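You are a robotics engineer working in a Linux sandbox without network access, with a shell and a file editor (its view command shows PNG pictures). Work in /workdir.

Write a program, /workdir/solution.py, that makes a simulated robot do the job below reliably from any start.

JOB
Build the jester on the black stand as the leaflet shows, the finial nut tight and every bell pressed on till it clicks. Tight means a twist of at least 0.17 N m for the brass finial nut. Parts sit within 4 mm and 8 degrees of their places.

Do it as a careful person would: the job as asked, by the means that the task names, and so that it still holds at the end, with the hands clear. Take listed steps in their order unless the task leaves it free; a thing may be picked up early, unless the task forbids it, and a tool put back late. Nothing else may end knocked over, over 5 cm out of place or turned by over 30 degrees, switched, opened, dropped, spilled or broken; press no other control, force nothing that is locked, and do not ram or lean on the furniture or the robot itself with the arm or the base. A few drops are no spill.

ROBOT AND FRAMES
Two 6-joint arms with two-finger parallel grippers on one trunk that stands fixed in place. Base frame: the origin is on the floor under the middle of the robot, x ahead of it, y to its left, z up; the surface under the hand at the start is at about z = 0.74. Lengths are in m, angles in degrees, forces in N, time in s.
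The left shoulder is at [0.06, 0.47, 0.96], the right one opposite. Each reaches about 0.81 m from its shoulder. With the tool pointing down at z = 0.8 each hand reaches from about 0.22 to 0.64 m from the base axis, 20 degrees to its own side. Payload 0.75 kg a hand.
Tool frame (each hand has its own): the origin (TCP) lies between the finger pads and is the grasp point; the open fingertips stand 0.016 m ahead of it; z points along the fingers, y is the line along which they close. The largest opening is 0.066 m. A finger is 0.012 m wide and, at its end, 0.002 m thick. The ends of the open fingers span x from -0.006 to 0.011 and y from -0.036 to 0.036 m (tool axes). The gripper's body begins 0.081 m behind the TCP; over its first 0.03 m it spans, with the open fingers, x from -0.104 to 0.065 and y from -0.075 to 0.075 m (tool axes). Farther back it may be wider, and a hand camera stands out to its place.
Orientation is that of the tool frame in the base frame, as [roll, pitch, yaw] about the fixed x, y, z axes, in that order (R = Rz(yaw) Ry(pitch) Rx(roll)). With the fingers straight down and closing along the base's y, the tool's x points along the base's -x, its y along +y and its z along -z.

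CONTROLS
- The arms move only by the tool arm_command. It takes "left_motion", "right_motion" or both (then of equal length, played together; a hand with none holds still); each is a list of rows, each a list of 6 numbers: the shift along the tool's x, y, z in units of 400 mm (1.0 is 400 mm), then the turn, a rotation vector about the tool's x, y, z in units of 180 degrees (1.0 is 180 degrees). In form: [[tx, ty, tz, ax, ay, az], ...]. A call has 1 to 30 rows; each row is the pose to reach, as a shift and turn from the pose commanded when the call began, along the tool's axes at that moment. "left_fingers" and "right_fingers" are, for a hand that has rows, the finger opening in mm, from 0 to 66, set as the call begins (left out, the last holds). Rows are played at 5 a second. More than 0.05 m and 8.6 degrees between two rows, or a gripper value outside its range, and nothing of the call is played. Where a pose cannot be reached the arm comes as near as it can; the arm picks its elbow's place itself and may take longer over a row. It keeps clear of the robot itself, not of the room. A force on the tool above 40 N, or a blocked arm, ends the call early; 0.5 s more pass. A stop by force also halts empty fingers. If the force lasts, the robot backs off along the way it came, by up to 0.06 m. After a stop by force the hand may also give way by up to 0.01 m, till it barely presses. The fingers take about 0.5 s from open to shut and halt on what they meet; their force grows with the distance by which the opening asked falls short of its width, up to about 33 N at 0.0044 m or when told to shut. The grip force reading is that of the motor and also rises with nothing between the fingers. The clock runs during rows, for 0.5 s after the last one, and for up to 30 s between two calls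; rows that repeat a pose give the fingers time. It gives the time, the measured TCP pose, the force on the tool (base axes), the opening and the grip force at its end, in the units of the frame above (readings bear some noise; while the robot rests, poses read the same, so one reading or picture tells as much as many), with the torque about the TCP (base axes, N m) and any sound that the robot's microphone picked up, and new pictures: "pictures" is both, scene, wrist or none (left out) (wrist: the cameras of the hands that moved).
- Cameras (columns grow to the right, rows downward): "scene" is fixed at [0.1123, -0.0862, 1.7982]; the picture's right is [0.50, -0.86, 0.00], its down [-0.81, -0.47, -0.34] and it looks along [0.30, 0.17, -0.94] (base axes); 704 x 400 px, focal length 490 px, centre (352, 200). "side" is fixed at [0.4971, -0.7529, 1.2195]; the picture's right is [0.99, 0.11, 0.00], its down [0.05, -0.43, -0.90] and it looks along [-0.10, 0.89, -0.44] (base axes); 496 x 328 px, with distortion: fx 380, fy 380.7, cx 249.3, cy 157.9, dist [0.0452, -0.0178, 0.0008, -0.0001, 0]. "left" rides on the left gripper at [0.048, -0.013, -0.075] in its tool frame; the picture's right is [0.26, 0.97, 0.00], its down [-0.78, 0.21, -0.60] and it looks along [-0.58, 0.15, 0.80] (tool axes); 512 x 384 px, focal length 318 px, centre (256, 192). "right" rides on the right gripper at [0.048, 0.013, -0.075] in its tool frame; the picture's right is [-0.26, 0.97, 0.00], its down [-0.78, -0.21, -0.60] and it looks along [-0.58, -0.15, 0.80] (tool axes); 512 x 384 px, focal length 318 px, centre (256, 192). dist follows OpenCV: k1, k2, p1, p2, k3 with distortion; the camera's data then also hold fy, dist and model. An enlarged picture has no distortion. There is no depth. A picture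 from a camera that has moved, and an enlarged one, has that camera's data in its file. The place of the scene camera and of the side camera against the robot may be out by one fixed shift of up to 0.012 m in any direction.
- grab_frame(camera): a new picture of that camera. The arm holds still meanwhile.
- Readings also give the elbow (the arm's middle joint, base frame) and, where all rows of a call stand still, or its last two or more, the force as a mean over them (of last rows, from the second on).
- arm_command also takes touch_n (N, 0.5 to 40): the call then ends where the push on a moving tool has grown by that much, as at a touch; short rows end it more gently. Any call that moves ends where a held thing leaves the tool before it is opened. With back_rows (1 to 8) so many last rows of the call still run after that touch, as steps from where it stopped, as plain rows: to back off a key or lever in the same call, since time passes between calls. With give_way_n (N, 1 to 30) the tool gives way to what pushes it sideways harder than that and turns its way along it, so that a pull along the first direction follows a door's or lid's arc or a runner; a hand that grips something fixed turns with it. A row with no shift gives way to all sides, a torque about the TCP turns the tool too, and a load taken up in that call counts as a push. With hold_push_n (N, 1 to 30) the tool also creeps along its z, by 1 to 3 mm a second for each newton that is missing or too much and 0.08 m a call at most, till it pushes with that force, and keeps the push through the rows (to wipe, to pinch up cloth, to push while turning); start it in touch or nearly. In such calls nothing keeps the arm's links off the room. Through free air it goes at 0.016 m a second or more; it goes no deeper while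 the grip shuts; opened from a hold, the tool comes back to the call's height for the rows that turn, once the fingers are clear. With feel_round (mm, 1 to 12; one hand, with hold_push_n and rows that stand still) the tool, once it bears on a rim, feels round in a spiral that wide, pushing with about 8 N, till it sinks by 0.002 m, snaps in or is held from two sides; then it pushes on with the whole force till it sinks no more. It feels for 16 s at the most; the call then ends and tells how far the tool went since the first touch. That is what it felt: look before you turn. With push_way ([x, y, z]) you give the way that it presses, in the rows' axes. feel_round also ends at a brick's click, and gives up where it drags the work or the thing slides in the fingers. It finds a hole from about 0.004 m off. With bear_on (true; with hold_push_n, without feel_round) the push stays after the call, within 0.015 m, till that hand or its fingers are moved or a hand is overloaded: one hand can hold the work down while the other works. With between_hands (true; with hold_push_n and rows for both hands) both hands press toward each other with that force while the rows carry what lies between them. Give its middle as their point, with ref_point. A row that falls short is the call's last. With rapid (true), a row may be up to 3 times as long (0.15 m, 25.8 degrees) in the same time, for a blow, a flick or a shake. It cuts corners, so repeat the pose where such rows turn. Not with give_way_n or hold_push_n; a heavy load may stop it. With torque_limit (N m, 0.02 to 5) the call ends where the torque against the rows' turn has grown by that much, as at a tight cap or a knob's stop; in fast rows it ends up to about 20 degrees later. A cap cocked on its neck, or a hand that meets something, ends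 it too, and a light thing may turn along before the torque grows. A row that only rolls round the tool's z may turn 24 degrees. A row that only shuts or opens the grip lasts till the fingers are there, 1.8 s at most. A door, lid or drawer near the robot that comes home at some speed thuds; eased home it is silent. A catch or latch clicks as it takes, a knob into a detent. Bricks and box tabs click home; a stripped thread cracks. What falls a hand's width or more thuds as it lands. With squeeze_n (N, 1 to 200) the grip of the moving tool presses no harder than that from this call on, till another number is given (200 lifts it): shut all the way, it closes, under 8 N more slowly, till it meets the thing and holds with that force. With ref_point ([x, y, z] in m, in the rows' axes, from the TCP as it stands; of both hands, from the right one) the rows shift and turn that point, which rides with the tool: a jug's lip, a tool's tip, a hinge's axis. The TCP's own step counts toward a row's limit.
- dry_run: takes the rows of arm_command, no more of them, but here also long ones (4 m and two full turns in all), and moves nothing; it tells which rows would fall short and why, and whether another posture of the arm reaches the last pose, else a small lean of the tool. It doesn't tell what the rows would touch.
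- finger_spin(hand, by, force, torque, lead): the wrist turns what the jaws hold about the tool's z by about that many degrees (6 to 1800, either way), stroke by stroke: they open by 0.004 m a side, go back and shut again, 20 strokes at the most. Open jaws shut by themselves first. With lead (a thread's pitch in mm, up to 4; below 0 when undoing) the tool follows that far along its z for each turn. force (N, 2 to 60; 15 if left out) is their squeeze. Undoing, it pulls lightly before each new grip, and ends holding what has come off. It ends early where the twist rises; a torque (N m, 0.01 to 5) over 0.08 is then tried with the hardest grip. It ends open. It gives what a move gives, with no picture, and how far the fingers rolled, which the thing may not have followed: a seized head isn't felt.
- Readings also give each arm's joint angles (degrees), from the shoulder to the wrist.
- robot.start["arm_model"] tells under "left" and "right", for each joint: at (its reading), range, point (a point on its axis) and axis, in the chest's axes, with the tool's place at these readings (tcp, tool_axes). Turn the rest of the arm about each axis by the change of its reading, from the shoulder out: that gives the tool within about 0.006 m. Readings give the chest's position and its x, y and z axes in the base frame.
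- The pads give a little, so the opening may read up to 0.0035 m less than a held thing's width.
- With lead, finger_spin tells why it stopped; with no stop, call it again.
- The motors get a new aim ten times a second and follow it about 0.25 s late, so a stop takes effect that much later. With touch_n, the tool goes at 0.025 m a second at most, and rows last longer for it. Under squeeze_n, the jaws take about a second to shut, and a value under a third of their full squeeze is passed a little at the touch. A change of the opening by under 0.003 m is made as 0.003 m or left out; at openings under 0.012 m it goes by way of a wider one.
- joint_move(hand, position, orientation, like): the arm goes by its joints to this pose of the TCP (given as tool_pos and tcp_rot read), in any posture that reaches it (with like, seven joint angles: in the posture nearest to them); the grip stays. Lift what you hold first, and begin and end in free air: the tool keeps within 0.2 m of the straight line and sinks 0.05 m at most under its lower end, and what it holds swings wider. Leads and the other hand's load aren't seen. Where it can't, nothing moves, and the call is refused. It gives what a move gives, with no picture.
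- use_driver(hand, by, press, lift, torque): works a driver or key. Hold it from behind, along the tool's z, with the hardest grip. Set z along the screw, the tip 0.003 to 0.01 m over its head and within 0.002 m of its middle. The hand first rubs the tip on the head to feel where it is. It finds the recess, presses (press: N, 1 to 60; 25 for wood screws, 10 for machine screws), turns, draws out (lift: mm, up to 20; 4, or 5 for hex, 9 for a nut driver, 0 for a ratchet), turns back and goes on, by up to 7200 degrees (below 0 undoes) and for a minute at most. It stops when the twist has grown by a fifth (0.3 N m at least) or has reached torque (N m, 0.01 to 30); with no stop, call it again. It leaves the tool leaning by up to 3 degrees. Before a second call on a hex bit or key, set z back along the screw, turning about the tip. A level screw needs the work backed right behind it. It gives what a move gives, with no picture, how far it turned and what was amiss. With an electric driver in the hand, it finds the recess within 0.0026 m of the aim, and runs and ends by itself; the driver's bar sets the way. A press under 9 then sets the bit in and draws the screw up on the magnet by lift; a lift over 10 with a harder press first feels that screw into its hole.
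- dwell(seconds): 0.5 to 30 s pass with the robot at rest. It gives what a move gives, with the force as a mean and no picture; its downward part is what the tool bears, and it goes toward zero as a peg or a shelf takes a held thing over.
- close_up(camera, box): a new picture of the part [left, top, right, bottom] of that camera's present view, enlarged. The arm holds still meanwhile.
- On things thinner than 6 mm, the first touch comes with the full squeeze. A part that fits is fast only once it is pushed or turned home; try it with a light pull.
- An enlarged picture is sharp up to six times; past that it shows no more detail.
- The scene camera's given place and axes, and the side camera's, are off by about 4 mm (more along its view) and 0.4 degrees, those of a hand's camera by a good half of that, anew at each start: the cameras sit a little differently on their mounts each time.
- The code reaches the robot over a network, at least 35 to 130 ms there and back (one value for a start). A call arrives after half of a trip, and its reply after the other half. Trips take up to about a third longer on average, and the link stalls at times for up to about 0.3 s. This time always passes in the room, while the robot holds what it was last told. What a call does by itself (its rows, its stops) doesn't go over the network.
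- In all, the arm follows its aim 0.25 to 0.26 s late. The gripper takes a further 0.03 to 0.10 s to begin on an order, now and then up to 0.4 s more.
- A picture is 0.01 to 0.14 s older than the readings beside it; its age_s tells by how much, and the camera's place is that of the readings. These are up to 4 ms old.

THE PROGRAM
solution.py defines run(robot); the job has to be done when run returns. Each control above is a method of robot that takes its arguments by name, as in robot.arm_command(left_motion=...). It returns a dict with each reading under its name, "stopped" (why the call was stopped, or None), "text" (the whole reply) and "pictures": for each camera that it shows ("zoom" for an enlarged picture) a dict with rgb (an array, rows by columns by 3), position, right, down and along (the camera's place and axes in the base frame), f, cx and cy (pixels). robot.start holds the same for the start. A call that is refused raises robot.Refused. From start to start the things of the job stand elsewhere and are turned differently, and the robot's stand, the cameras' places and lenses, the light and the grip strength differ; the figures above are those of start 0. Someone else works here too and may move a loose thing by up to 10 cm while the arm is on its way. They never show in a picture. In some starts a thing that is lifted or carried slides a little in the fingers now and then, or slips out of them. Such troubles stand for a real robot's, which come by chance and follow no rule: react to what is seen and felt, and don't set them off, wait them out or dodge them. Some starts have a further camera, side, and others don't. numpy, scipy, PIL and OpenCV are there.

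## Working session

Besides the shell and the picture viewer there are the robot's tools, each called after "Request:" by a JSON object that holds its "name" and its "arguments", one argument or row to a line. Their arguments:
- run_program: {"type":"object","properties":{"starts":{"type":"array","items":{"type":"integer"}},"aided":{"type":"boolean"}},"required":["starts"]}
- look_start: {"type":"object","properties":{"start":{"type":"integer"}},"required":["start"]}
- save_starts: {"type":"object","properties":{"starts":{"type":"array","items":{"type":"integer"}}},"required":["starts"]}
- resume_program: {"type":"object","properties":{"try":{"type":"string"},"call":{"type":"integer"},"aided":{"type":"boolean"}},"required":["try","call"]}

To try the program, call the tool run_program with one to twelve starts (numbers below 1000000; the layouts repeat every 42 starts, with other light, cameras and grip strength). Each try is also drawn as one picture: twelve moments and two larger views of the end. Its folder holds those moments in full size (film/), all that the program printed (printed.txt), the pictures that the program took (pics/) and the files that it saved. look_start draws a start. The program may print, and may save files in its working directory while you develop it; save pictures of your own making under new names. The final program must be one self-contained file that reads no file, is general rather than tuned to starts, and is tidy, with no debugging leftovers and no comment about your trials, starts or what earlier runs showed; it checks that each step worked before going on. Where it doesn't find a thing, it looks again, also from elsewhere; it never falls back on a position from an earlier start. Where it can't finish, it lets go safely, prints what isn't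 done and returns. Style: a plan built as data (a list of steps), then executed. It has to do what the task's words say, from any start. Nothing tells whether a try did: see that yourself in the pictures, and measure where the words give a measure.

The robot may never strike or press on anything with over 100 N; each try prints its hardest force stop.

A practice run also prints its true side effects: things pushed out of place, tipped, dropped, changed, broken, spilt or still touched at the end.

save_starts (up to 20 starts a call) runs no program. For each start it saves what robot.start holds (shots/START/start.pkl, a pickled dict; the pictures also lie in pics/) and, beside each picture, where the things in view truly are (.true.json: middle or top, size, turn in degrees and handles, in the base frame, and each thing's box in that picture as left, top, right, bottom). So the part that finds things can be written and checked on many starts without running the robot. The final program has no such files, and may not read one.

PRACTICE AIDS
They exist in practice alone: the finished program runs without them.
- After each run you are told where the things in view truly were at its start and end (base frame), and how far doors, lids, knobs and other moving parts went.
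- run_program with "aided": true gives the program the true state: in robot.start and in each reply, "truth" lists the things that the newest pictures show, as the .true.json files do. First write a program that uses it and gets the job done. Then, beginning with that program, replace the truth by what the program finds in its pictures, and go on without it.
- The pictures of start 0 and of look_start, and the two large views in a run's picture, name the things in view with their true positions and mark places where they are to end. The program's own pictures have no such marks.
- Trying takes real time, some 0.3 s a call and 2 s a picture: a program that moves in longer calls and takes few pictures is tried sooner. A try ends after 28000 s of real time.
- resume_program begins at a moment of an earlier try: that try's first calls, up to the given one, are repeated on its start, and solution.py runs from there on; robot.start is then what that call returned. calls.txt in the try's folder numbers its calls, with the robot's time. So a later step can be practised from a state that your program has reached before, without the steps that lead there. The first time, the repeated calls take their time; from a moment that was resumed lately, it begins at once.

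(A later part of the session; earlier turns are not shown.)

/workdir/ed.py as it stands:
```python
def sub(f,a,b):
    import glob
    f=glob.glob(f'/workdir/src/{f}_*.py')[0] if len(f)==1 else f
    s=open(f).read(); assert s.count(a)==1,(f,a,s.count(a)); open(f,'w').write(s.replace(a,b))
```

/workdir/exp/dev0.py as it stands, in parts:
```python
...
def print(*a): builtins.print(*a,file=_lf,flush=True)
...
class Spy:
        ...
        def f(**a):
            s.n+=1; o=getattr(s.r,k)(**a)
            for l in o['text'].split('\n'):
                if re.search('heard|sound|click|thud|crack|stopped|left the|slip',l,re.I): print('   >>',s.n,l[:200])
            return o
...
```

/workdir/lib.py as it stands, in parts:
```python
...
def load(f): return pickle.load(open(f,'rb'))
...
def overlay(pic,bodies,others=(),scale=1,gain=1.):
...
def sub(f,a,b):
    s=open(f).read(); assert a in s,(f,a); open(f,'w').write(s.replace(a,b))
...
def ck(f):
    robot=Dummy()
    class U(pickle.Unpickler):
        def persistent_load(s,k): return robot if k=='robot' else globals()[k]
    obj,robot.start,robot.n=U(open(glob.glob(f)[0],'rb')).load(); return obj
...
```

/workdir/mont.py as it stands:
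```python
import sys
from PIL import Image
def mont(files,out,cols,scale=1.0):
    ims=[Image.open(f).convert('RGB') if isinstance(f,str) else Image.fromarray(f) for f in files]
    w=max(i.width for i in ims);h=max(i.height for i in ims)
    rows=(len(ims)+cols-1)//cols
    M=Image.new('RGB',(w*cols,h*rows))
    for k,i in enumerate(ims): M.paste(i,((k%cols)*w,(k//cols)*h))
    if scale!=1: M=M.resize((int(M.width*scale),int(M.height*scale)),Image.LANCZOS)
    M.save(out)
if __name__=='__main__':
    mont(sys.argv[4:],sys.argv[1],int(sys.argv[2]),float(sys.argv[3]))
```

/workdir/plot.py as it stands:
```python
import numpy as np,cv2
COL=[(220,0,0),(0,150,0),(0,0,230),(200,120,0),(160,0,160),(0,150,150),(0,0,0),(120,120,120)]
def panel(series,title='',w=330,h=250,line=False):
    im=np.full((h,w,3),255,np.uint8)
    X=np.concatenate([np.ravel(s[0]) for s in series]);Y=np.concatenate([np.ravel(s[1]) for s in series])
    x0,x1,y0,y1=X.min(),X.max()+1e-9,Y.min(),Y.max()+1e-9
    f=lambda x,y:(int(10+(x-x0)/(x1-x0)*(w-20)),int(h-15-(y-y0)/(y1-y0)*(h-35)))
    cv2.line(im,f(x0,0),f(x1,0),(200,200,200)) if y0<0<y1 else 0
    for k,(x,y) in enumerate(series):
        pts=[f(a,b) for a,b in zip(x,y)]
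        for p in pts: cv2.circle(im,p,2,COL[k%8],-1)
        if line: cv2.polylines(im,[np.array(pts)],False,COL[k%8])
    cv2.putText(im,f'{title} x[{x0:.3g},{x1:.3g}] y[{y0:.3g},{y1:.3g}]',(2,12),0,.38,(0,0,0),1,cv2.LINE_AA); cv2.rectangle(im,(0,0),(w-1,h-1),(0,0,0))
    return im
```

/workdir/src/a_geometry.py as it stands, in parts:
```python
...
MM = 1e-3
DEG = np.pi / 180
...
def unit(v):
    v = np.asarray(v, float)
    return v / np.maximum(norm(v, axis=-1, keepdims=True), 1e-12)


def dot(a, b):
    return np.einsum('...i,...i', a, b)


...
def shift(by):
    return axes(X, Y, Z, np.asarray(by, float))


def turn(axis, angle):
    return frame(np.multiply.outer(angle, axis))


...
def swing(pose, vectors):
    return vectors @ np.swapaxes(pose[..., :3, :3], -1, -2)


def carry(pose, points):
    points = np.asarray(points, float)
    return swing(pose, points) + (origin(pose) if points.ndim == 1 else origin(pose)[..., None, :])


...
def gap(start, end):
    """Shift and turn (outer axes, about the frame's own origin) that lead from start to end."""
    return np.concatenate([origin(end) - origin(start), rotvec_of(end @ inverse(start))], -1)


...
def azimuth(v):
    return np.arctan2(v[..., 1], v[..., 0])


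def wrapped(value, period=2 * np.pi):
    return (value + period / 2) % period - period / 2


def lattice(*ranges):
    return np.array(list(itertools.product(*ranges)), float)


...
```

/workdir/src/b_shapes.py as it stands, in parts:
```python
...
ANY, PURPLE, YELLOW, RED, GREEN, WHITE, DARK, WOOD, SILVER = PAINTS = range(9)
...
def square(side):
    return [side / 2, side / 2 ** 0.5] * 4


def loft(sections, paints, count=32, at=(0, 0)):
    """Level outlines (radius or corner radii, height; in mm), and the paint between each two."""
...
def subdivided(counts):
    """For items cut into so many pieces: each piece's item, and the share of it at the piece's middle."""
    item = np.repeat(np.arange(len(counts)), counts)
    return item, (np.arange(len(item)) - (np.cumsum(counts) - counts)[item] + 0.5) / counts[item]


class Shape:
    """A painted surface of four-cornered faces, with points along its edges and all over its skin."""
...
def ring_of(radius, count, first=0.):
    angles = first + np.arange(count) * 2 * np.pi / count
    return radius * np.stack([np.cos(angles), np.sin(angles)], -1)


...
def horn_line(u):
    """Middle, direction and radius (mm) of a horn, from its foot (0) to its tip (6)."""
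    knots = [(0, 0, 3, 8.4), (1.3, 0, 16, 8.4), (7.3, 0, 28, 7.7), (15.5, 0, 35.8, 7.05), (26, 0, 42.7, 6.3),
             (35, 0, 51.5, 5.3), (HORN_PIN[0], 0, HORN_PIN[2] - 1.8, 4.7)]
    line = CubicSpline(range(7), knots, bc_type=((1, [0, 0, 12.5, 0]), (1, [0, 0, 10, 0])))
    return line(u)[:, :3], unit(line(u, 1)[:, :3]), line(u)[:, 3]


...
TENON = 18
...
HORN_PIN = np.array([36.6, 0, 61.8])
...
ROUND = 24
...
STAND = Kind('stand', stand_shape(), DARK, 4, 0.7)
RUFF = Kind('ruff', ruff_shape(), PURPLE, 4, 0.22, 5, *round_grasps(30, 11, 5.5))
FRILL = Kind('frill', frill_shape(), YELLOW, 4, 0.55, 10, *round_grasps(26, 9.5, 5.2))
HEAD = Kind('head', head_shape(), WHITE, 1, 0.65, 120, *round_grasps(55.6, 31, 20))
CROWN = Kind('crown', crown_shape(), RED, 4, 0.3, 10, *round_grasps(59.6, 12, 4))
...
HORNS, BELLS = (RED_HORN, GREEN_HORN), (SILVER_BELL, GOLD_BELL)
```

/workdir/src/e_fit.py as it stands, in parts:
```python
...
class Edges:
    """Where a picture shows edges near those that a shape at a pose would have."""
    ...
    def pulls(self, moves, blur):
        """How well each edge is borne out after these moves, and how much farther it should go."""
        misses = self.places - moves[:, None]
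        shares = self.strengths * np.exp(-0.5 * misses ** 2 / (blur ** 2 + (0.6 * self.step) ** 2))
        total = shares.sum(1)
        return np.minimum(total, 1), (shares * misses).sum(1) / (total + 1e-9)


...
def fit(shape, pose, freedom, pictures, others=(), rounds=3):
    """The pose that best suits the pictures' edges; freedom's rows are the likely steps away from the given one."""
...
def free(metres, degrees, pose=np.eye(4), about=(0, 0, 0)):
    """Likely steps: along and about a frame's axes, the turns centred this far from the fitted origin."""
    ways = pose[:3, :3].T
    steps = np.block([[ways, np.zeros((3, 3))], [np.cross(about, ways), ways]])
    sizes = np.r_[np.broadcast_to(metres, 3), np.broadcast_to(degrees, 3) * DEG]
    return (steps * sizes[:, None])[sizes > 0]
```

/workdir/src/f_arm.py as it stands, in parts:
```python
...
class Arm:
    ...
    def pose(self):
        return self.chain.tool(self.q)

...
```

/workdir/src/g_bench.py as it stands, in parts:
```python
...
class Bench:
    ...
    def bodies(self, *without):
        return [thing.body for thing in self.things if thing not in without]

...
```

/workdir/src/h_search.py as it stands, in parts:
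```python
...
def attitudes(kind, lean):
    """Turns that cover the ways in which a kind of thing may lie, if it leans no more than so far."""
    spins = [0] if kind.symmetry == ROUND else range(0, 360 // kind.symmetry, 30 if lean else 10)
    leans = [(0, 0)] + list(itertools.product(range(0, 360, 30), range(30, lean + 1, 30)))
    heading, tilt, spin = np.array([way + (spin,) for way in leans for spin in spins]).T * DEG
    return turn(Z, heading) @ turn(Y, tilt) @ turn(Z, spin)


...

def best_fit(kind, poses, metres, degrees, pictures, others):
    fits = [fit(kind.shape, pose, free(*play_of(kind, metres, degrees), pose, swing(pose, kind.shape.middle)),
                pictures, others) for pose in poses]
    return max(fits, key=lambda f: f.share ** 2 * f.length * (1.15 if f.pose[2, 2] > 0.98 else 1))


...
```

```bash
cd /workdir && cat >> lib.py <<'E'
def view_data(n):
    B,out=ck(sorted(glob.glob(f'/workdir/runs/018_start{n}/ck_*'))[-1]); res=[]
    for i,g,ps in out:
        for p in ps: p.rgb=(p.data['rgb']*g).astype(np.float32)
        res.append((B.things[i],ps[:2],ps[2:]))
    return B,res
VS=[1,2,7,9,12,16,19]
E
python3 - <<'E'
from ed import sub
sub('h','''def best_fit(''','''def look_alikes(kind, pose):
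    """The poses that may be taken for this one from afar."""
    middle = kind.shape.middle
    if kind.symmetry == ROUND:
        return shift(carry(pose, middle)) @ attitudes(kind, kind.lean) @ shift(-middle)
    if kind in HORNS:
        roll, flip = lattice(range(0, 360, 45), [0, 180]).T * DEG
        heart = HORN_PIN * MM / 2
        return pose @ shift(heart) @ turn(unit(heart), roll) @ turn(Y, flip) @ shift(-heart)
    return pose @ turn(Z, np.arange(0, 360 / kind.symmetry, 15) * DEG)


def best_fit(''')
E
cat > s2.py <<'E'
from lib import *
def insp(B,t,c):
    k=t.kind; o=B.bodies(t)
    f0=best_fit(k,[t.pose],4*MM,8,c,o)
    f1=best_fit(k,look_alikes(k,f0.pose),2*MM+(k in HORNS)*MM,12,c,o)
    f2=best_fit(k,[f1.pose],.7*MM,4,c,o)
    return f0,f1,f2
if __name__=='__main__':
  kinds=sys.argv[1].split(','); ims=[]
  for n in map(int,sys.argv[2:]):
    B,res=view_data(n); s=f'{n} '
    for t,w,c in res:
        if not any(k in t.kind.name for k in kinds): continue
        t0=time.time(); f0,f1,f2=insp(B,t,c); g=gap(t.pose,f2.pose)
        s+='| %s %.2f %.2f %.2f d%.0f/%.0f t%.0f %.0fs'%(t.kind.name[:3],f0.share,f1.share,f2.share,norm(carry(f2.pose,t.kind.shape.middle)-t.middle)/MM,norm(g[3:])/DEG,np.arccos(f2.pose[2,2].clip(-1,1))/DEG,time.time()-t0)
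        ims+=[overlay(p,[(t.kind.shape,f2.pose)],B.bodies(t)) for p in c[:int(os.environ.get('NV',1))]]
    print(s,flush=True)
  mont(ims,'v/a.png',int(os.environ.get('C',6)),float(os.environ.get('S',.5)))
E
C=4 S=.6 python3 s2.py horn 1 2 7 9 12 16 19
```

```text
1 | red 0.49 0.49 0.49 d1/2 t122 1s| red 0.54 0.54 0.54 d1/1 t117 1s| gre 0.16 0.44 0.43 d14/123 t119 1s| gre 0.14 0.21 0.33 d7/35 t92 1s
2 | red 0.31 0.38 0.60 d12/117 t108 1s| red 0.50 0.51 0.50 d1/2 t91 1s| gre 0.38 0.37 0.37 d1/3 t88 1s| gre 0.47 0.47 0.46 d1/3 t89 1s
7 | red 0.45 0.45 0.45 d0/3 t80 1s| gre 0.48 0.48 0.47 d2/1 t90 1s| red 0.57 0.58 0.57 d0/1 t4 1s| gre 0.42 0.42 0.42 d3/9 t89 1s
9 | gre 0.46 0.45 0.46 d1/5 t90 1s| red 0.56 0.57 0.56 d1/2 t90 1s| gre 0.23 0.48 0.49 d7/60 t90 1s| red 0.58 0.58 0.58 d1/6 t89 1s
12 | red 0.58 0.59 0.58 d1/1 t90 1s| red 0.38 0.57 0.57 d7/36 t85 1s| gre 0.49 0.50 0.50 d1/2 t46 1s| gre 0.39 0.39 0.39 d0/1 t82 1s
16 | red 0.55 0.54 0.55 d1/1 t89 1s| red 0.55 0.55 0.55 d2/14 t92 1s| gre 0.45 0.45 0.45 d2/1 t90 1s| gre 0.08 0.16 0.19 d9/177 t71 1s
19 | red 0.59 0.59 0.59 d0/5 t89 1s| red 0.50 0.50 0.49 d1/1 t92 1s| gre 0.48 0.48 0.47 d1/1 t120 1s| gre 0.52 0.52 0.52 d1/1 t91 1s
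```

View /workdir/v/a.png

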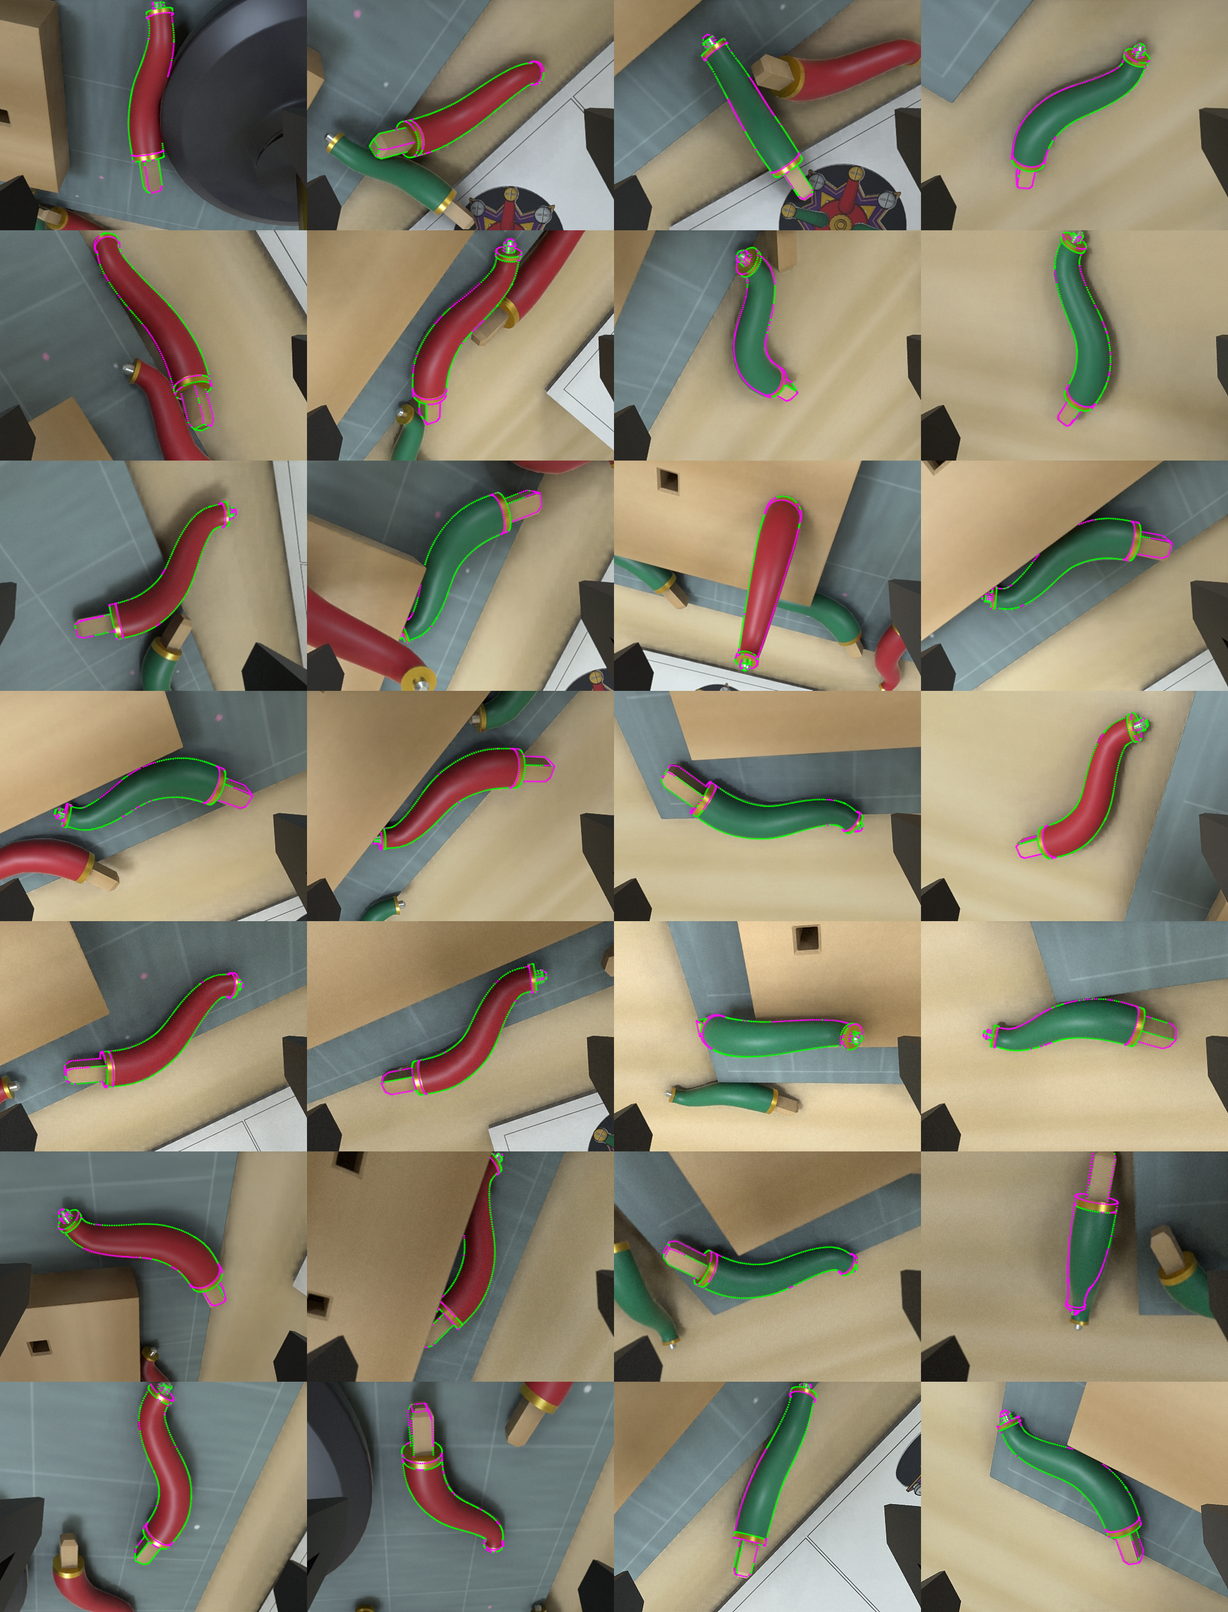

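```bash
cd /workdir && cat > m6.py <<'E'
from lib import *
from s2 import insp
D=[]
for n in VS:
    B,res=view_data(n)
    for t,w,c in res:
        if t.kind in HORNS: f=insp(B,t,c)[2]; t.pose=f.pose; t.share=f.share
    for t,w,c in res:
        if t.kind in HORNS and t.share>.36:
            for p in c: p.hands=p.hands[:2]; p.data=None
            D.append([t.kind.paint,t.pose,c,[o.body for o in B.things if o is not t and norm(o.middle-t.middle)<o.kind.shape.radius+.07]])
names='x1 x2 x3 x4 x5 x6 x7 r0 r1 r2 r3 r4 r5 r6 r7 r8 px pz br bh tr th ten side pinr pinl'.split()
base=np.array([(0,3),(.5,11.5),(3.2,21),(8.6,29.6),(16.5,36.5),(24.5,41.7),(31.5,47.3),(35.8,53.5),(36.6,60)])
nor=unit(np.gradient(base,axis=0))[:,::-1]*[1,-1]
P=np.r_[np.zeros(7),8.4,8.4,8.15,7.6,7,6.4,5.8,5.2,4.7,36.6,61.8,8.4,3,5.3,1.8,18,8,2.4,5.3]
def knots_of(P):
    k=base.copy(); k[1:8]+=nor[1:8]*P[:7,None]; px,pz,br,bh,tr,th,ten,side,pinr,pinl=P[16:]; k[0,1]=bh; k[8]=px,pz-th
    return np.c_[k[:,0],0*k[:,0],k[:,1],P[7:16]]
def shape(P,paint):
    px,pz,br,bh,tr,th,ten,side,pinr,pinl=P[16:]
    line=CubicSpline(range(9),knots_of(P),bc_type=((1,[0,0,8.5,0]),(1,[0,0,6.5,-.4]))); u=np.linspace(0,8,25)
    middles,ways,radii=line(u)[:,:3],unit(line(u,1)[:,:3]),line(u)[:,3]
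    rings = middles[:, None] + radii[:, None, None] * (ring_of(1, 20) @ np.stack([np.cross(Y, ways), 0 * ways + Y], 1))
    tenon = loft([(0.01, -ten), (square(side-2.4), -ten), (square(side), 3 - ten), (square(side), 0)], WOOD, 8)
    bands = [loft([(0.01, low), (radius, low), (radius, high), (0.01, high)], YELLOW, 20, (x, 0)) for x, radius, low, high in ((0, br, 0, bh), (px, tr, pz-th, pz))]
    pn=loft([(pinr, pz), (pinr, pz + pinl-1.5), (pinr-1.2, pz + pinl), (0.01, pz + pinl)], ANY, 12, (px, 0))
    return Shape((rings * MM, paint), tenon, *bands, pn, grain=1.5 * MM)
def ends(s):
    a,b,c,d=np.moveaxis(s.quads,1,0); return np.r_[b,c],np.r_[c-b,d-c]
for it,blur in enumerate((.7,.6,.5,.4,.3,.3,.25,.2,.2)):
    S={p:shape(P,p) for p in (RED,GREEN)}; st,ru=ends(S[RED]); e,sh=subdivided((norm(ru,axis=1)/(0.7*1.5*MM)).astype(int)+1)
    dP=[]
    for k in range(len(P)):
        s2,r2=ends(shape(P+.01*np.eye(len(P))[k],RED)); dP.append(((s2-st)[e]+sh[:,None]*(r2-ru)[e])/.01)
    dP=np.array(dP); N=np.eye(len(P))*2; g=np.zeros(len(P)); shares=[]
    for d in D:
        paint,pose,c,o=d; s=S[paint]; f=fit(s,pose,free(.5*MM,1.5,pose,swing(pose,s.middle)),c,o,2); d[1]=pose=f.pose; shares.append(f.share)
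        A=[];r=[];W=[]
        for j,p in enumerate(c):
            E=Edges(p,s,pose,o,2*MM); b,m=E.pulls(np.zeros(len(E.uv)),blur*MM)
            sl=np.zeros((len(b),4)); sl[:,2*j:2*j+2]=E.across*.4*MM
            A.append(np.c_[dot(swing(pose,dP[:,E.index]),E.slopes[:,:3]).T,E.slopes*np.r_[[3*MM]*3,[.1]*3],sl]); r.append(m); W.append(b*E.lengths/(2*MM)/(.3*MM)**2)
        A,r,W=np.vstack(A),np.concatenate(r),np.concatenate(W); H=A.T@(A*W[:,None]); h=A.T@(W*r); n=len(P); H[n:,n:]+=np.eye(10)
        K=H[:n,n:]@np.linalg.inv(H[n:,n:]); N+=H[:n,:n]-K@H[n:,:n]; g+=h[:n]-K@h[n:]
    P=P+1.6*np.linalg.solve(N,g); print(it,'%.3f'%np.mean(shares),P,flush=True)
print(np.sqrt(np.diag(np.linalg.inv(N)))); print(knots_of(P)); print(np.array(shares))
S={p:shape(P,p) for p in (RED,GREEN)}
mont([overlay(D[k][2][j],[(S[D[k][0]],D[k][1])],D[k][3],scale=1.5) for k,j in ((3,0),(13,0),(19,0),(23,0))],'v/a.png',2,1)
E
python3 m6.py
```

```text
0 0.479 [-0.08  0.79  0.92  1.4   1.66  2.6   2.93  8.37  8.74  8.36  7.64  7.07  6.49  5.88  4.99  4.65 39.27 60.11  8.39  3.65  5.45  1.64 18.37  8.29  2.09  4.69]
1 0.469 [ 0.03  0.62  0.83  1.17  1.45  2.21  2.57  8.39  8.6   8.3   7.65  7.06  6.46  5.88  4.99  4.68 39.35 60.15  8.45  3.39  5.48  1.57 18.31  8.16  1.89  4.4 ]
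2 0.541 [-0.05  0.63  0.76  1.16  1.36  2.1   2.29  8.39  8.65  8.3   7.64  7.05  6.46  5.84  5.05  4.57 38.98 60.3   8.4   3.5   5.47  1.65 18.33  8.23  1.78  4.44]
3 0.559 [-0.04  0.63  0.77  1.15  1.37  2.11  2.36  8.39  8.62  8.31  7.64  7.06  6.45  5.86  5.02  4.63 38.86 60.31  8.42  3.45  5.45  1.67 18.32  8.21  1.82  4.56]
4 0.565 [-0.03  0.65  0.81  1.19  1.43  2.18  2.45  8.38  8.63  8.3   7.64  7.05  6.45  5.86  5.01  4.66 38.85 60.26  8.42  3.47  5.45  1.69 18.32  8.22  1.88  4.64]
5 0.570 [-0.    0.68  0.84  1.23  1.47  2.23  2.51  8.38  8.63  8.3   7.64  7.06  6.45  5.86  5.    4.67 38.85 60.23  8.42  3.46  5.44  1.7  18.33  8.21  1.96  4.64]
6 0.571 [ 0.    0.69  0.85  1.24  1.49  2.25  2.54  8.37  8.62  8.3   7.63  7.06  6.45  5.86  5.    4.67 38.85 60.22  8.42  3.46  5.45  1.71 18.32  8.22  2.01  4.64]
7 0.572 [ 0.01  0.7   0.87  1.26  1.5   2.27  2.56  8.36  8.62  8.29  7.63  7.05  6.44  5.86  4.99  4.67 38.85 60.21  8.42  3.46  5.45  1.71 18.32  8.22  2.08  4.64]
8 0.574 [ 0.    0.69  0.86  1.25  1.5   2.26  2.56  8.36  8.62  8.29  7.63  7.05  6.44  5.86  4.99  4.66 38.84 60.21  8.42  3.46  5.45  1.71 18.32  8.22  2.14  4.63]
[0.04 0.04 0.05 0.06 0.07 0.08 0.1  0.03 0.02 0.02 0.02 0.02 0.02 0.02 0.02 0.04 0.09 0.07 0.02 0.03 0.03 0.04 0.04 0.02 0.02 0.04]
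[[ 0.    0.    3.46  8.36]
 [ 0.5   0.   11.5   8.62]
 [ 3.83  0.   20.72  8.29]
 [ 9.26  0.   29.04  7.63]
 [17.26  0.   35.5   7.05]
 [25.38  0.   40.48  6.44]
 [33.13  0.   45.73  5.86]
 [38.17  0.   52.55  4.99]
 [38.84  0.   58.5   4.66]]
[0.55 0.6  0.48 0.66 0.59 0.41 0.47 0.56 0.54 0.61 0.5  0.53 0.61 0.64 0.65 0.71 0.67 0.52 0.43 0.6  0.6  0.57 0.67 0.66 0.5  0.59]
```

View /workdir/v/a.png

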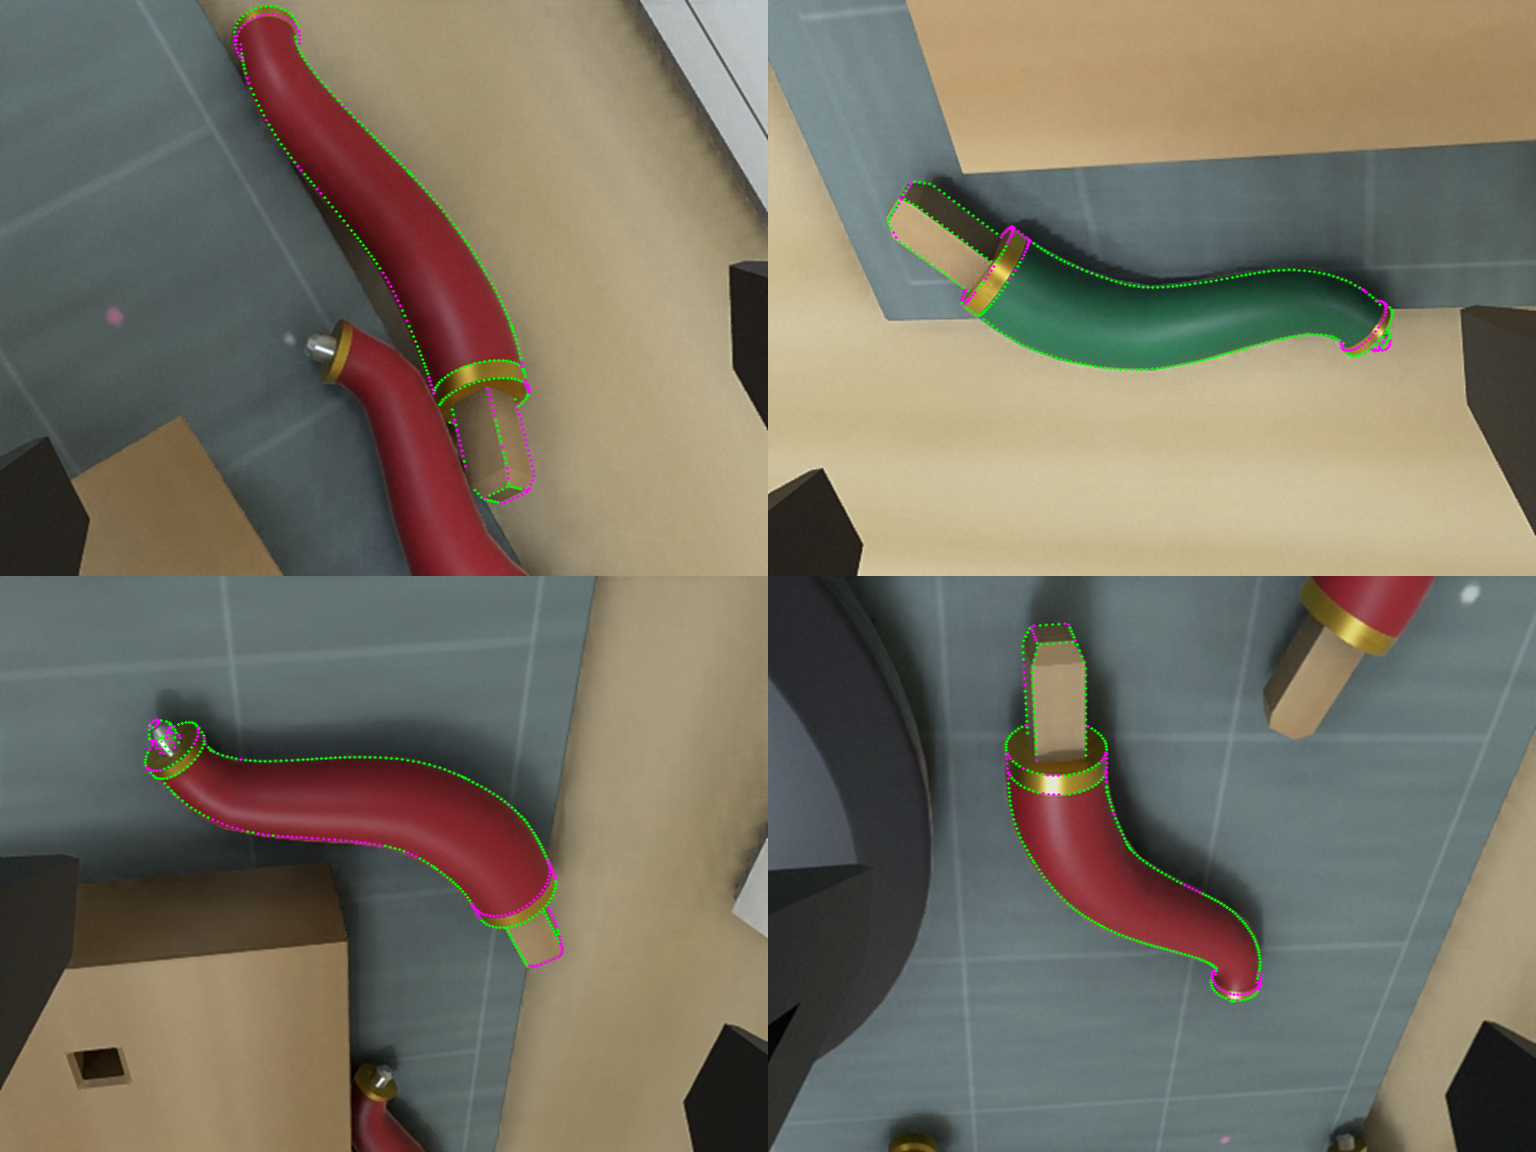

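```bash
cd /workdir && python3 - <<'E'
from ed import sub
sub('b','''(0) to its tip (6)."""
    knots = [(0, 0, 3, 8.4), (1.3, 0, 16, 8.4), (7.3, 0, 28, 7.7), (15.5, 0, 35.8, 7.05), (26, 0, 42.7, 6.3),
             (35, 0, 51.5, 5.3), (HORN_PIN[0], 0, HORN_PIN[2] - 1.8, 4.7)]
    line = CubicSpline(range(7), knots, bc_type=((1, [0, 0, 12.5, 0]), (1, [0, 0, 10, 0])))
''','''(0) to its tip (8)."""
    knots = [(0, 0, 3.45, 8.4), (0.5, 0, 11.5, 8.6), (3.8, 0, 20.7, 8.3), (9.25, 0, 29.05, 7.65), (17.25, 0, 35.5, 7.05),
             (25.4, 0, 40.5, 6.45), (33.15, 0, 45.75, 5.85), (38.15, 0, 52.55, 5), (38.85, 0, 58.5, 4.65)]
    line = CubicSpline(range(9), knots, bc_type=((1, [0, 0, 8.5, 0]), (1, [0, 0, 6.5, -0.4])))
''')
sub('b','horn_line(np.linspace(0, 6, 25))','horn_line(np.linspace(0, 8, 25))')
sub('b','(square(5.6), -TENON), (square(8), 3 - TENON), (square(8), 0)]','(square(5.6), -TENON), (square(8.1), 3 - TENON), (square(8.1), 0)]')
sub('b','((0, 8.4, 0, 3), (HORN_PIN[0], 5.3, HORN_PIN[2] - 1.8, HORN_PIN[2]))','((0, 8.4, 0, 3.45), (HORN_PIN[0], 5.45, 58.5, HORN_PIN[2]))')
sub('b','TENON = 18\n','TENON = 18.3\n')
sub('b','[36.6, 0, 61.8]','[38.85, 0, 60.2]')
sub('b','PIN_LENGTH = 4.5','PIN_LENGTH = 4.8')
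sub('b','[(2.4, z), (2.4, z + 3),','[(2.3, z), (2.3, z + 3.2),')
sub('b','np.arange(0.6, 4.3, 0.6)','np.arange(0.8, 6.1, 0.75)')
sub('b','horn_line(np.linspace(0, 6, 31))','horn_line(np.linspace(0, 8, 31))')
sub('b','0.15 * (u - 2.2) ** 2','0.08 * (u - 2.8) ** 2')
E
C=4 S=.6 python3 s2.py horn 1 16; C=6 S=.5 python3 s2.py stand,ruff,frill,head,crown,nut 1 2 7 9 12 16 19
```

```text
1 | red 0.55 0.55 0.55 d1/2 t124 1s| red 0.61 0.61 0.61 d1/2 t118 1s| gre 0.16 0.46 0.47 d16/124 t122 1s| gre 0.12 0.34 0.37 d7/32 t90 1s
16 | red 0.61 0.61 0.61 d2/3 t90 1s| red 0.60 0.60 0.60 d2/13 t92 1s| gre 0.54 0.54 0.54 d2/3 t90 1s| gre 0.09 0.17 0.17 d11/173 t66 1s
1 | fri 0.53 0.53 0.53 d4/0 t10 1s| hea 0.03 0.04 0.04 d11/153 t8 1s| ruf 0.35 0.35 0.34 d0/0 t0 1s| nut 0.45 0.45 0.45 d1/2 t1 2s| cro 0.39 0.39 0.38 d1/90 t0 1s| sta 0.57 0.57 0.56 d0/2 t0 0s
2 | nut 0.21 0.47 0.46 d3/177 t24 2s| fri 0.54 0.54 0.54 d3/90 t12 1s| hea 0.58 0.58 0.57 d1/3 t1 1s| ruf 0.34 0.34 0.34 d0/0 t0 1s| cro 0.39 0.39 0.38 d1/1 t0 1s| sta 0.72 0.72 0.72 d0/85 t0 0s
7 | nut 0.43 0.43 0.43 d2/4 t1 2s| fri 0.50 0.50 0.50 d2/0 t0 1s| hea 0.68 0.68 0.67 d1/3 t0 1s| ruf 0.35 0.35 0.35 d0/0 t0 1s| cro 0.32 0.38 0.38 d1/50 t0 1s| sta 0.47 0.77 0.75 d1/47 t0 0s
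9 | fri 0.62 0.62 0.62 d2/1 t11 1s| nut 0.48 0.48 0.48 d0/2 t1 2s| hea 0.53 0.53 0.52 d1/2 t1 1s| ruf 0.39 0.39 0.39 d0/0 t0 1s| cro 0.40 0.40 0.40 d1/1 t0 1s| sta 0.55 0.56 0.56 d0/13 t0 0s
12 | fri 0.58 0.60 0.60 d2/45 t10 1s| nut 0.50 0.50 0.50 d1/2 t1 2s| hea 0.72 0.72 0.72 d1/2 t0 1s| ruf 0.50 0.50 0.51 d0/0 t0 1s| cro 0.42 0.43 0.42 d1/1 t0 1s| sta 0.80 0.81 0.80 d0/89 t0 0s
16 | fri 0.56 0.57 0.58 d2/1 t0 1s| hea 0.64 0.64 0.64 d1/2 t0 1s| ruf 0.50 0.50 0.49 d0/0 t0 1s| nut 0.46 0.47 0.46 d1/3 t1 2s| cro 0.45 0.45 0.44 d1/1 t0 1s| sta 0.78 0.79 0.79 d1/82 t0 0s
19 | fri 0.56 0.56 0.57 d2/90 t0 1s| nut 0.45 0.46 0.45 d0/119 t1 2s| hea 0.65 0.65 0.64 d1/2 t0 1s| ruf 0.40 0.40 0.41 d0/0 t0 1s| cro 0.40 0.40 0.39 d1/90 t0 1s| sta 0.54 0.59 0.59 d0/91 t0 0s
```

View /workdir/v/a.png

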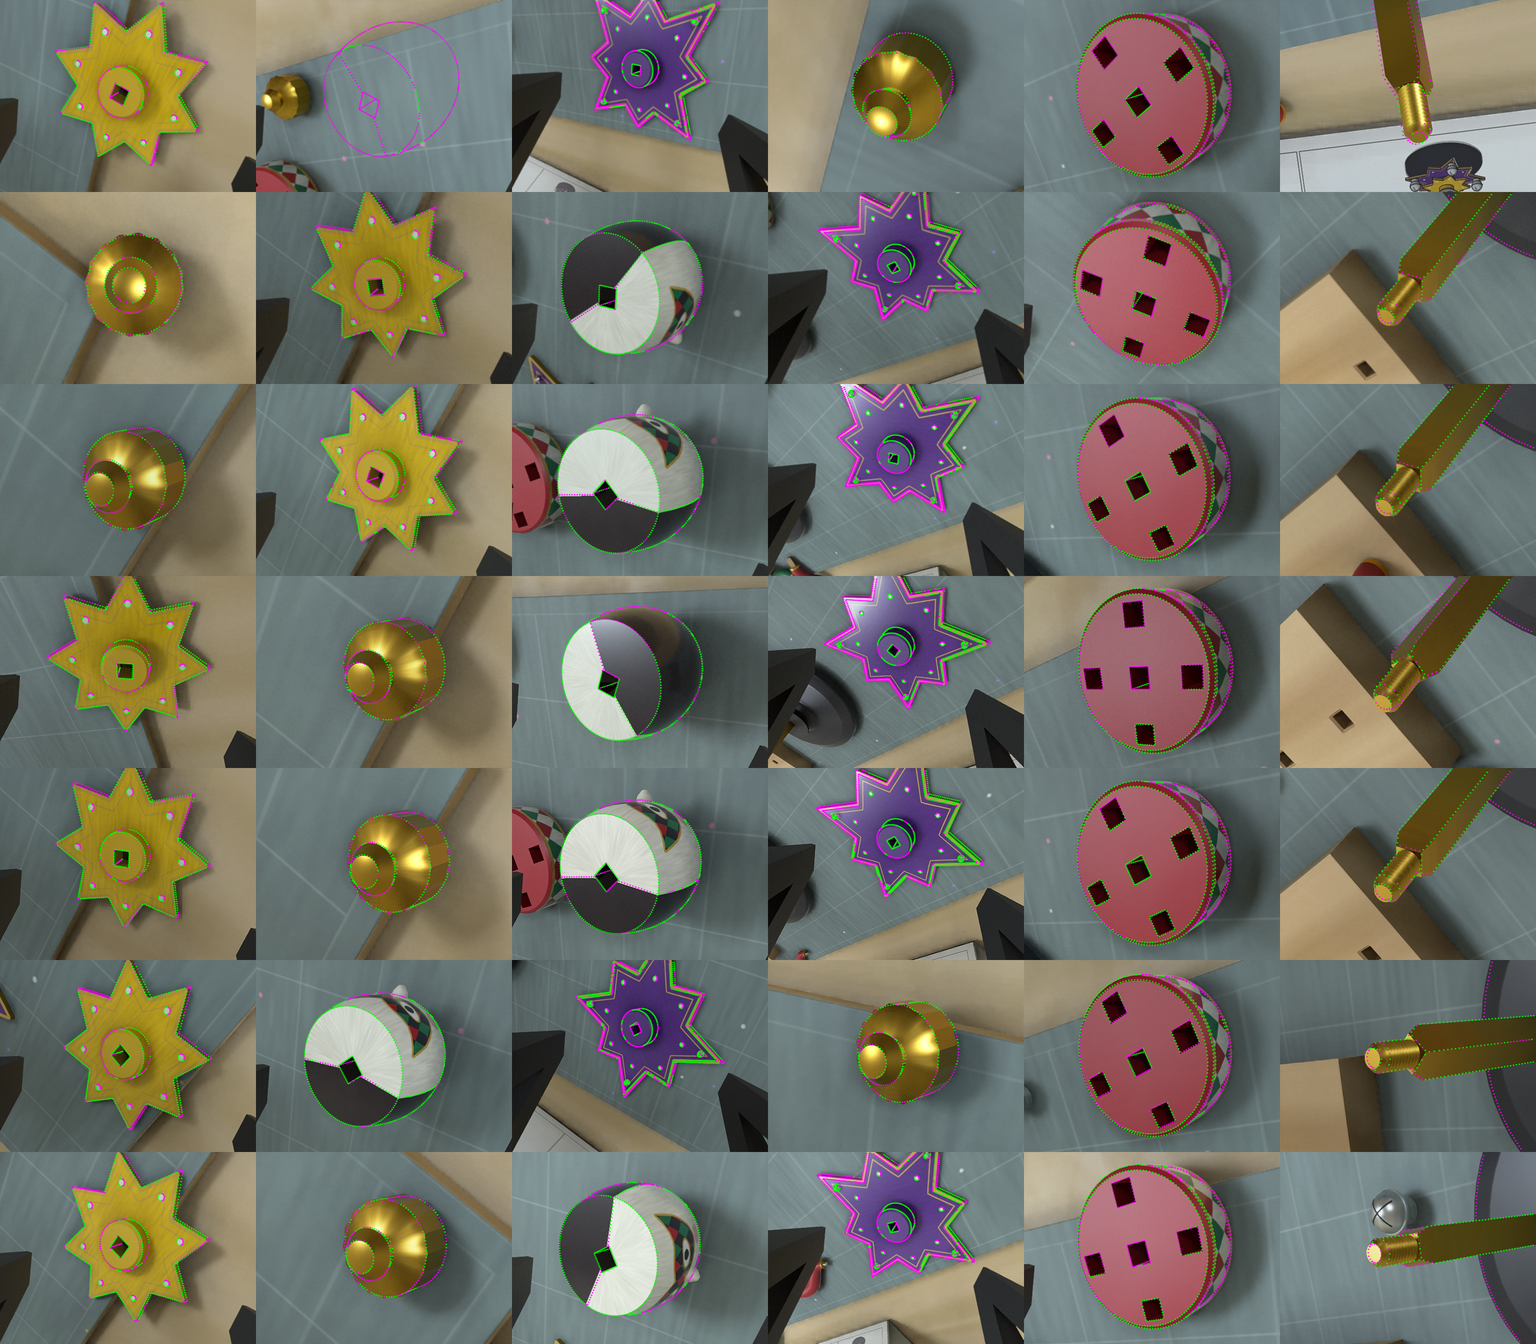

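```bash
cd /workdir && cat > s3.py <<'E'
from lib import *
from s2 import insp
import json
ims=[]
for n in VS:
    B,res=view_data(n); s=f'{n} '
    truth=[t for f in glob.glob(f'shots/{n}/pics/*.true.json') for t in json.load(open(f))['things']]
    for t,w,c in res:
        if t.kind in (STAND,RUFF,FRILL,HEAD,CROWN):
            f=insp(B,t,c)[2]; tt=[x for x in truth if t.kind.name in x['name']][0]
            s+='| %s %.1f '%(t.kind.name,wrapped(azimuth(f.pose[:3,0])/DEG-tt['yaw'],360/t.kind.symmetry))
            if t.kind is RUFF and n in (2,12): ims+=[overlay(c[1],[] if n==2 else [(RUFF.shape,f.pose)],scale=1.5)]
    print(s)
mont(ims,'v/b.png',2,1)
E
python3 s3.py; C=10 S=.3 python3 s2.py bell 1 2 7 9 12 16 19
```

```text
1 | frill 0.3 | head 28.3 | ruff -0.3 | crown -0.0 | stand -0.3 
2 | frill 0.6 | head -178.9 | ruff 0.2 | crown 0.0 | stand -0.1 
7 | frill 0.1 | head 179.9 | ruff 0.5 | crown 0.5 | stand 0.6 
9 | frill -0.1 | head -179.6 | ruff 0.8 | crown 0.7 | stand 0.2 
12 | frill -0.1 | head -179.9 | ruff 0.4 | crown 0.5 | stand 0.6 
16 | frill -0.3 | head 179.6 | ruff -0.0 | crown -0.7 | stand 0.1 
19 | frill 0.1 | head -179.5 | ruff 0.2 | crown 0.2 | stand 0.6 
1 | sil 0.42 0.42 0.42 d1/3 t0 2s| sil 0.45 0.46 0.46 d1/60 t0 2s| gol 0.45 0.47 0.46 d1/90 t0 2s| gol 0.47 0.47 0.46 d1/60 t0 2s| gol 0.48 0.48 0.48 d1/30 t0 2s| sil 0.47 0.47 0.47 d3/89 t0 2s| sil 0.19 0.34 0.32 d8/19 t9 2s| gol 0.31 0.50 0.52 d2/179 t102 2s
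2 | gol 0.45 0.46 0.46 d2/8 t0 2s| sil 0.45 0.46 0.46 d3/59 t0 2s| sil 0.47 0.47 0.46 d2/4 t0 2s| sil 0.48 0.48 0.49 d3/8 t0 2s| gol 0.55 0.55 0.54 d1/2 t0 2s| gol 0.54 0.55 0.54 d2/1 t0 2s| gol 0.56 0.57 0.56 d1/2 t0 2s
7 | gol 0.45 0.46 0.45 d1/6 t0 2s| gol 0.43 0.44 0.43 d1/61 t0 2s| sil 0.46 0.46 0.46 d1/60 t0 2s| gol 0.46 0.47 0.45 d1/30 t0 2s| sil 0.50 0.50 0.50 d3/5 t0 2s| gol 0.47 0.48 0.47 d1/30 t0 2s
9 | sil 0.47 0.47 0.47 d0/60 t0 2s| sil 0.46 0.46 0.46 d1/10 t0 2s| gol 0.50 0.50 0.48 d1/60 t0 2s| sil 0.48 0.48 0.49 d3/90 t0 2s| sil 0.47 0.47 0.47 d2/6 t0 2s| gol 0.50 0.51 0.49 d1/60 t0 2s| gol 0.51 0.53 0.51 d1/2 t0 2s| gol 0.55 0.55 0.56 d1/2 t0 2s
12 | sil 0.49 0.49 0.49 d0/3 t0 2s| sil 0.43 0.44 0.44 d1/6 t0 2s| gol 0.51 0.52 0.51 d1/60 t0 2s| gol 0.57 0.57 0.56 d1/60 t0 2s| sil 0.46 0.47 0.47 d3/119 t0 2s| gol 0.53 0.54 0.54 d1/61 t0 2s| gol 0.58 0.58 0.58 d2/59 t0 2s| sil 0.23 0.43 0.44 d1/125 t91 2s
16 | sil 0.47 0.47 0.47 d1/119 t0 2s| gol 0.60 0.61 0.61 d0/10 t0 2s| sil 0.38 0.39 0.39 d5/7 t0 2s| sil 0.41 0.42 0.42 d2/30 t0 2s| gol 0.52 0.51 0.50 d1/89 t0 2s| sil 0.41 0.42 0.42 d1/119 t0 2s| gol 0.27 0.45 0.51 d2/78 t75 2s| gol 0.31 0.49 0.48 d2/131 t75 2s
19 | gol 0.53 0.53 0.53 d1/60 t0 2s| sil 0.45 0.46 0.46 d2/3 t0 2s| gol 0.53 0.52 0.51 d1/3 t0 2s| sil 0.50 0.50 0.50 d3/6 t0 2s| sil 0.49 0.50 0.50 d2/30 t0 2s| gol 0.56 0.58 0.56 d1/6 t0 2s| sil 0.50 0.50 0.50 d2/4 t0 2s| gol 0.65 0.65 0.66 d1/1 t0 2s
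```

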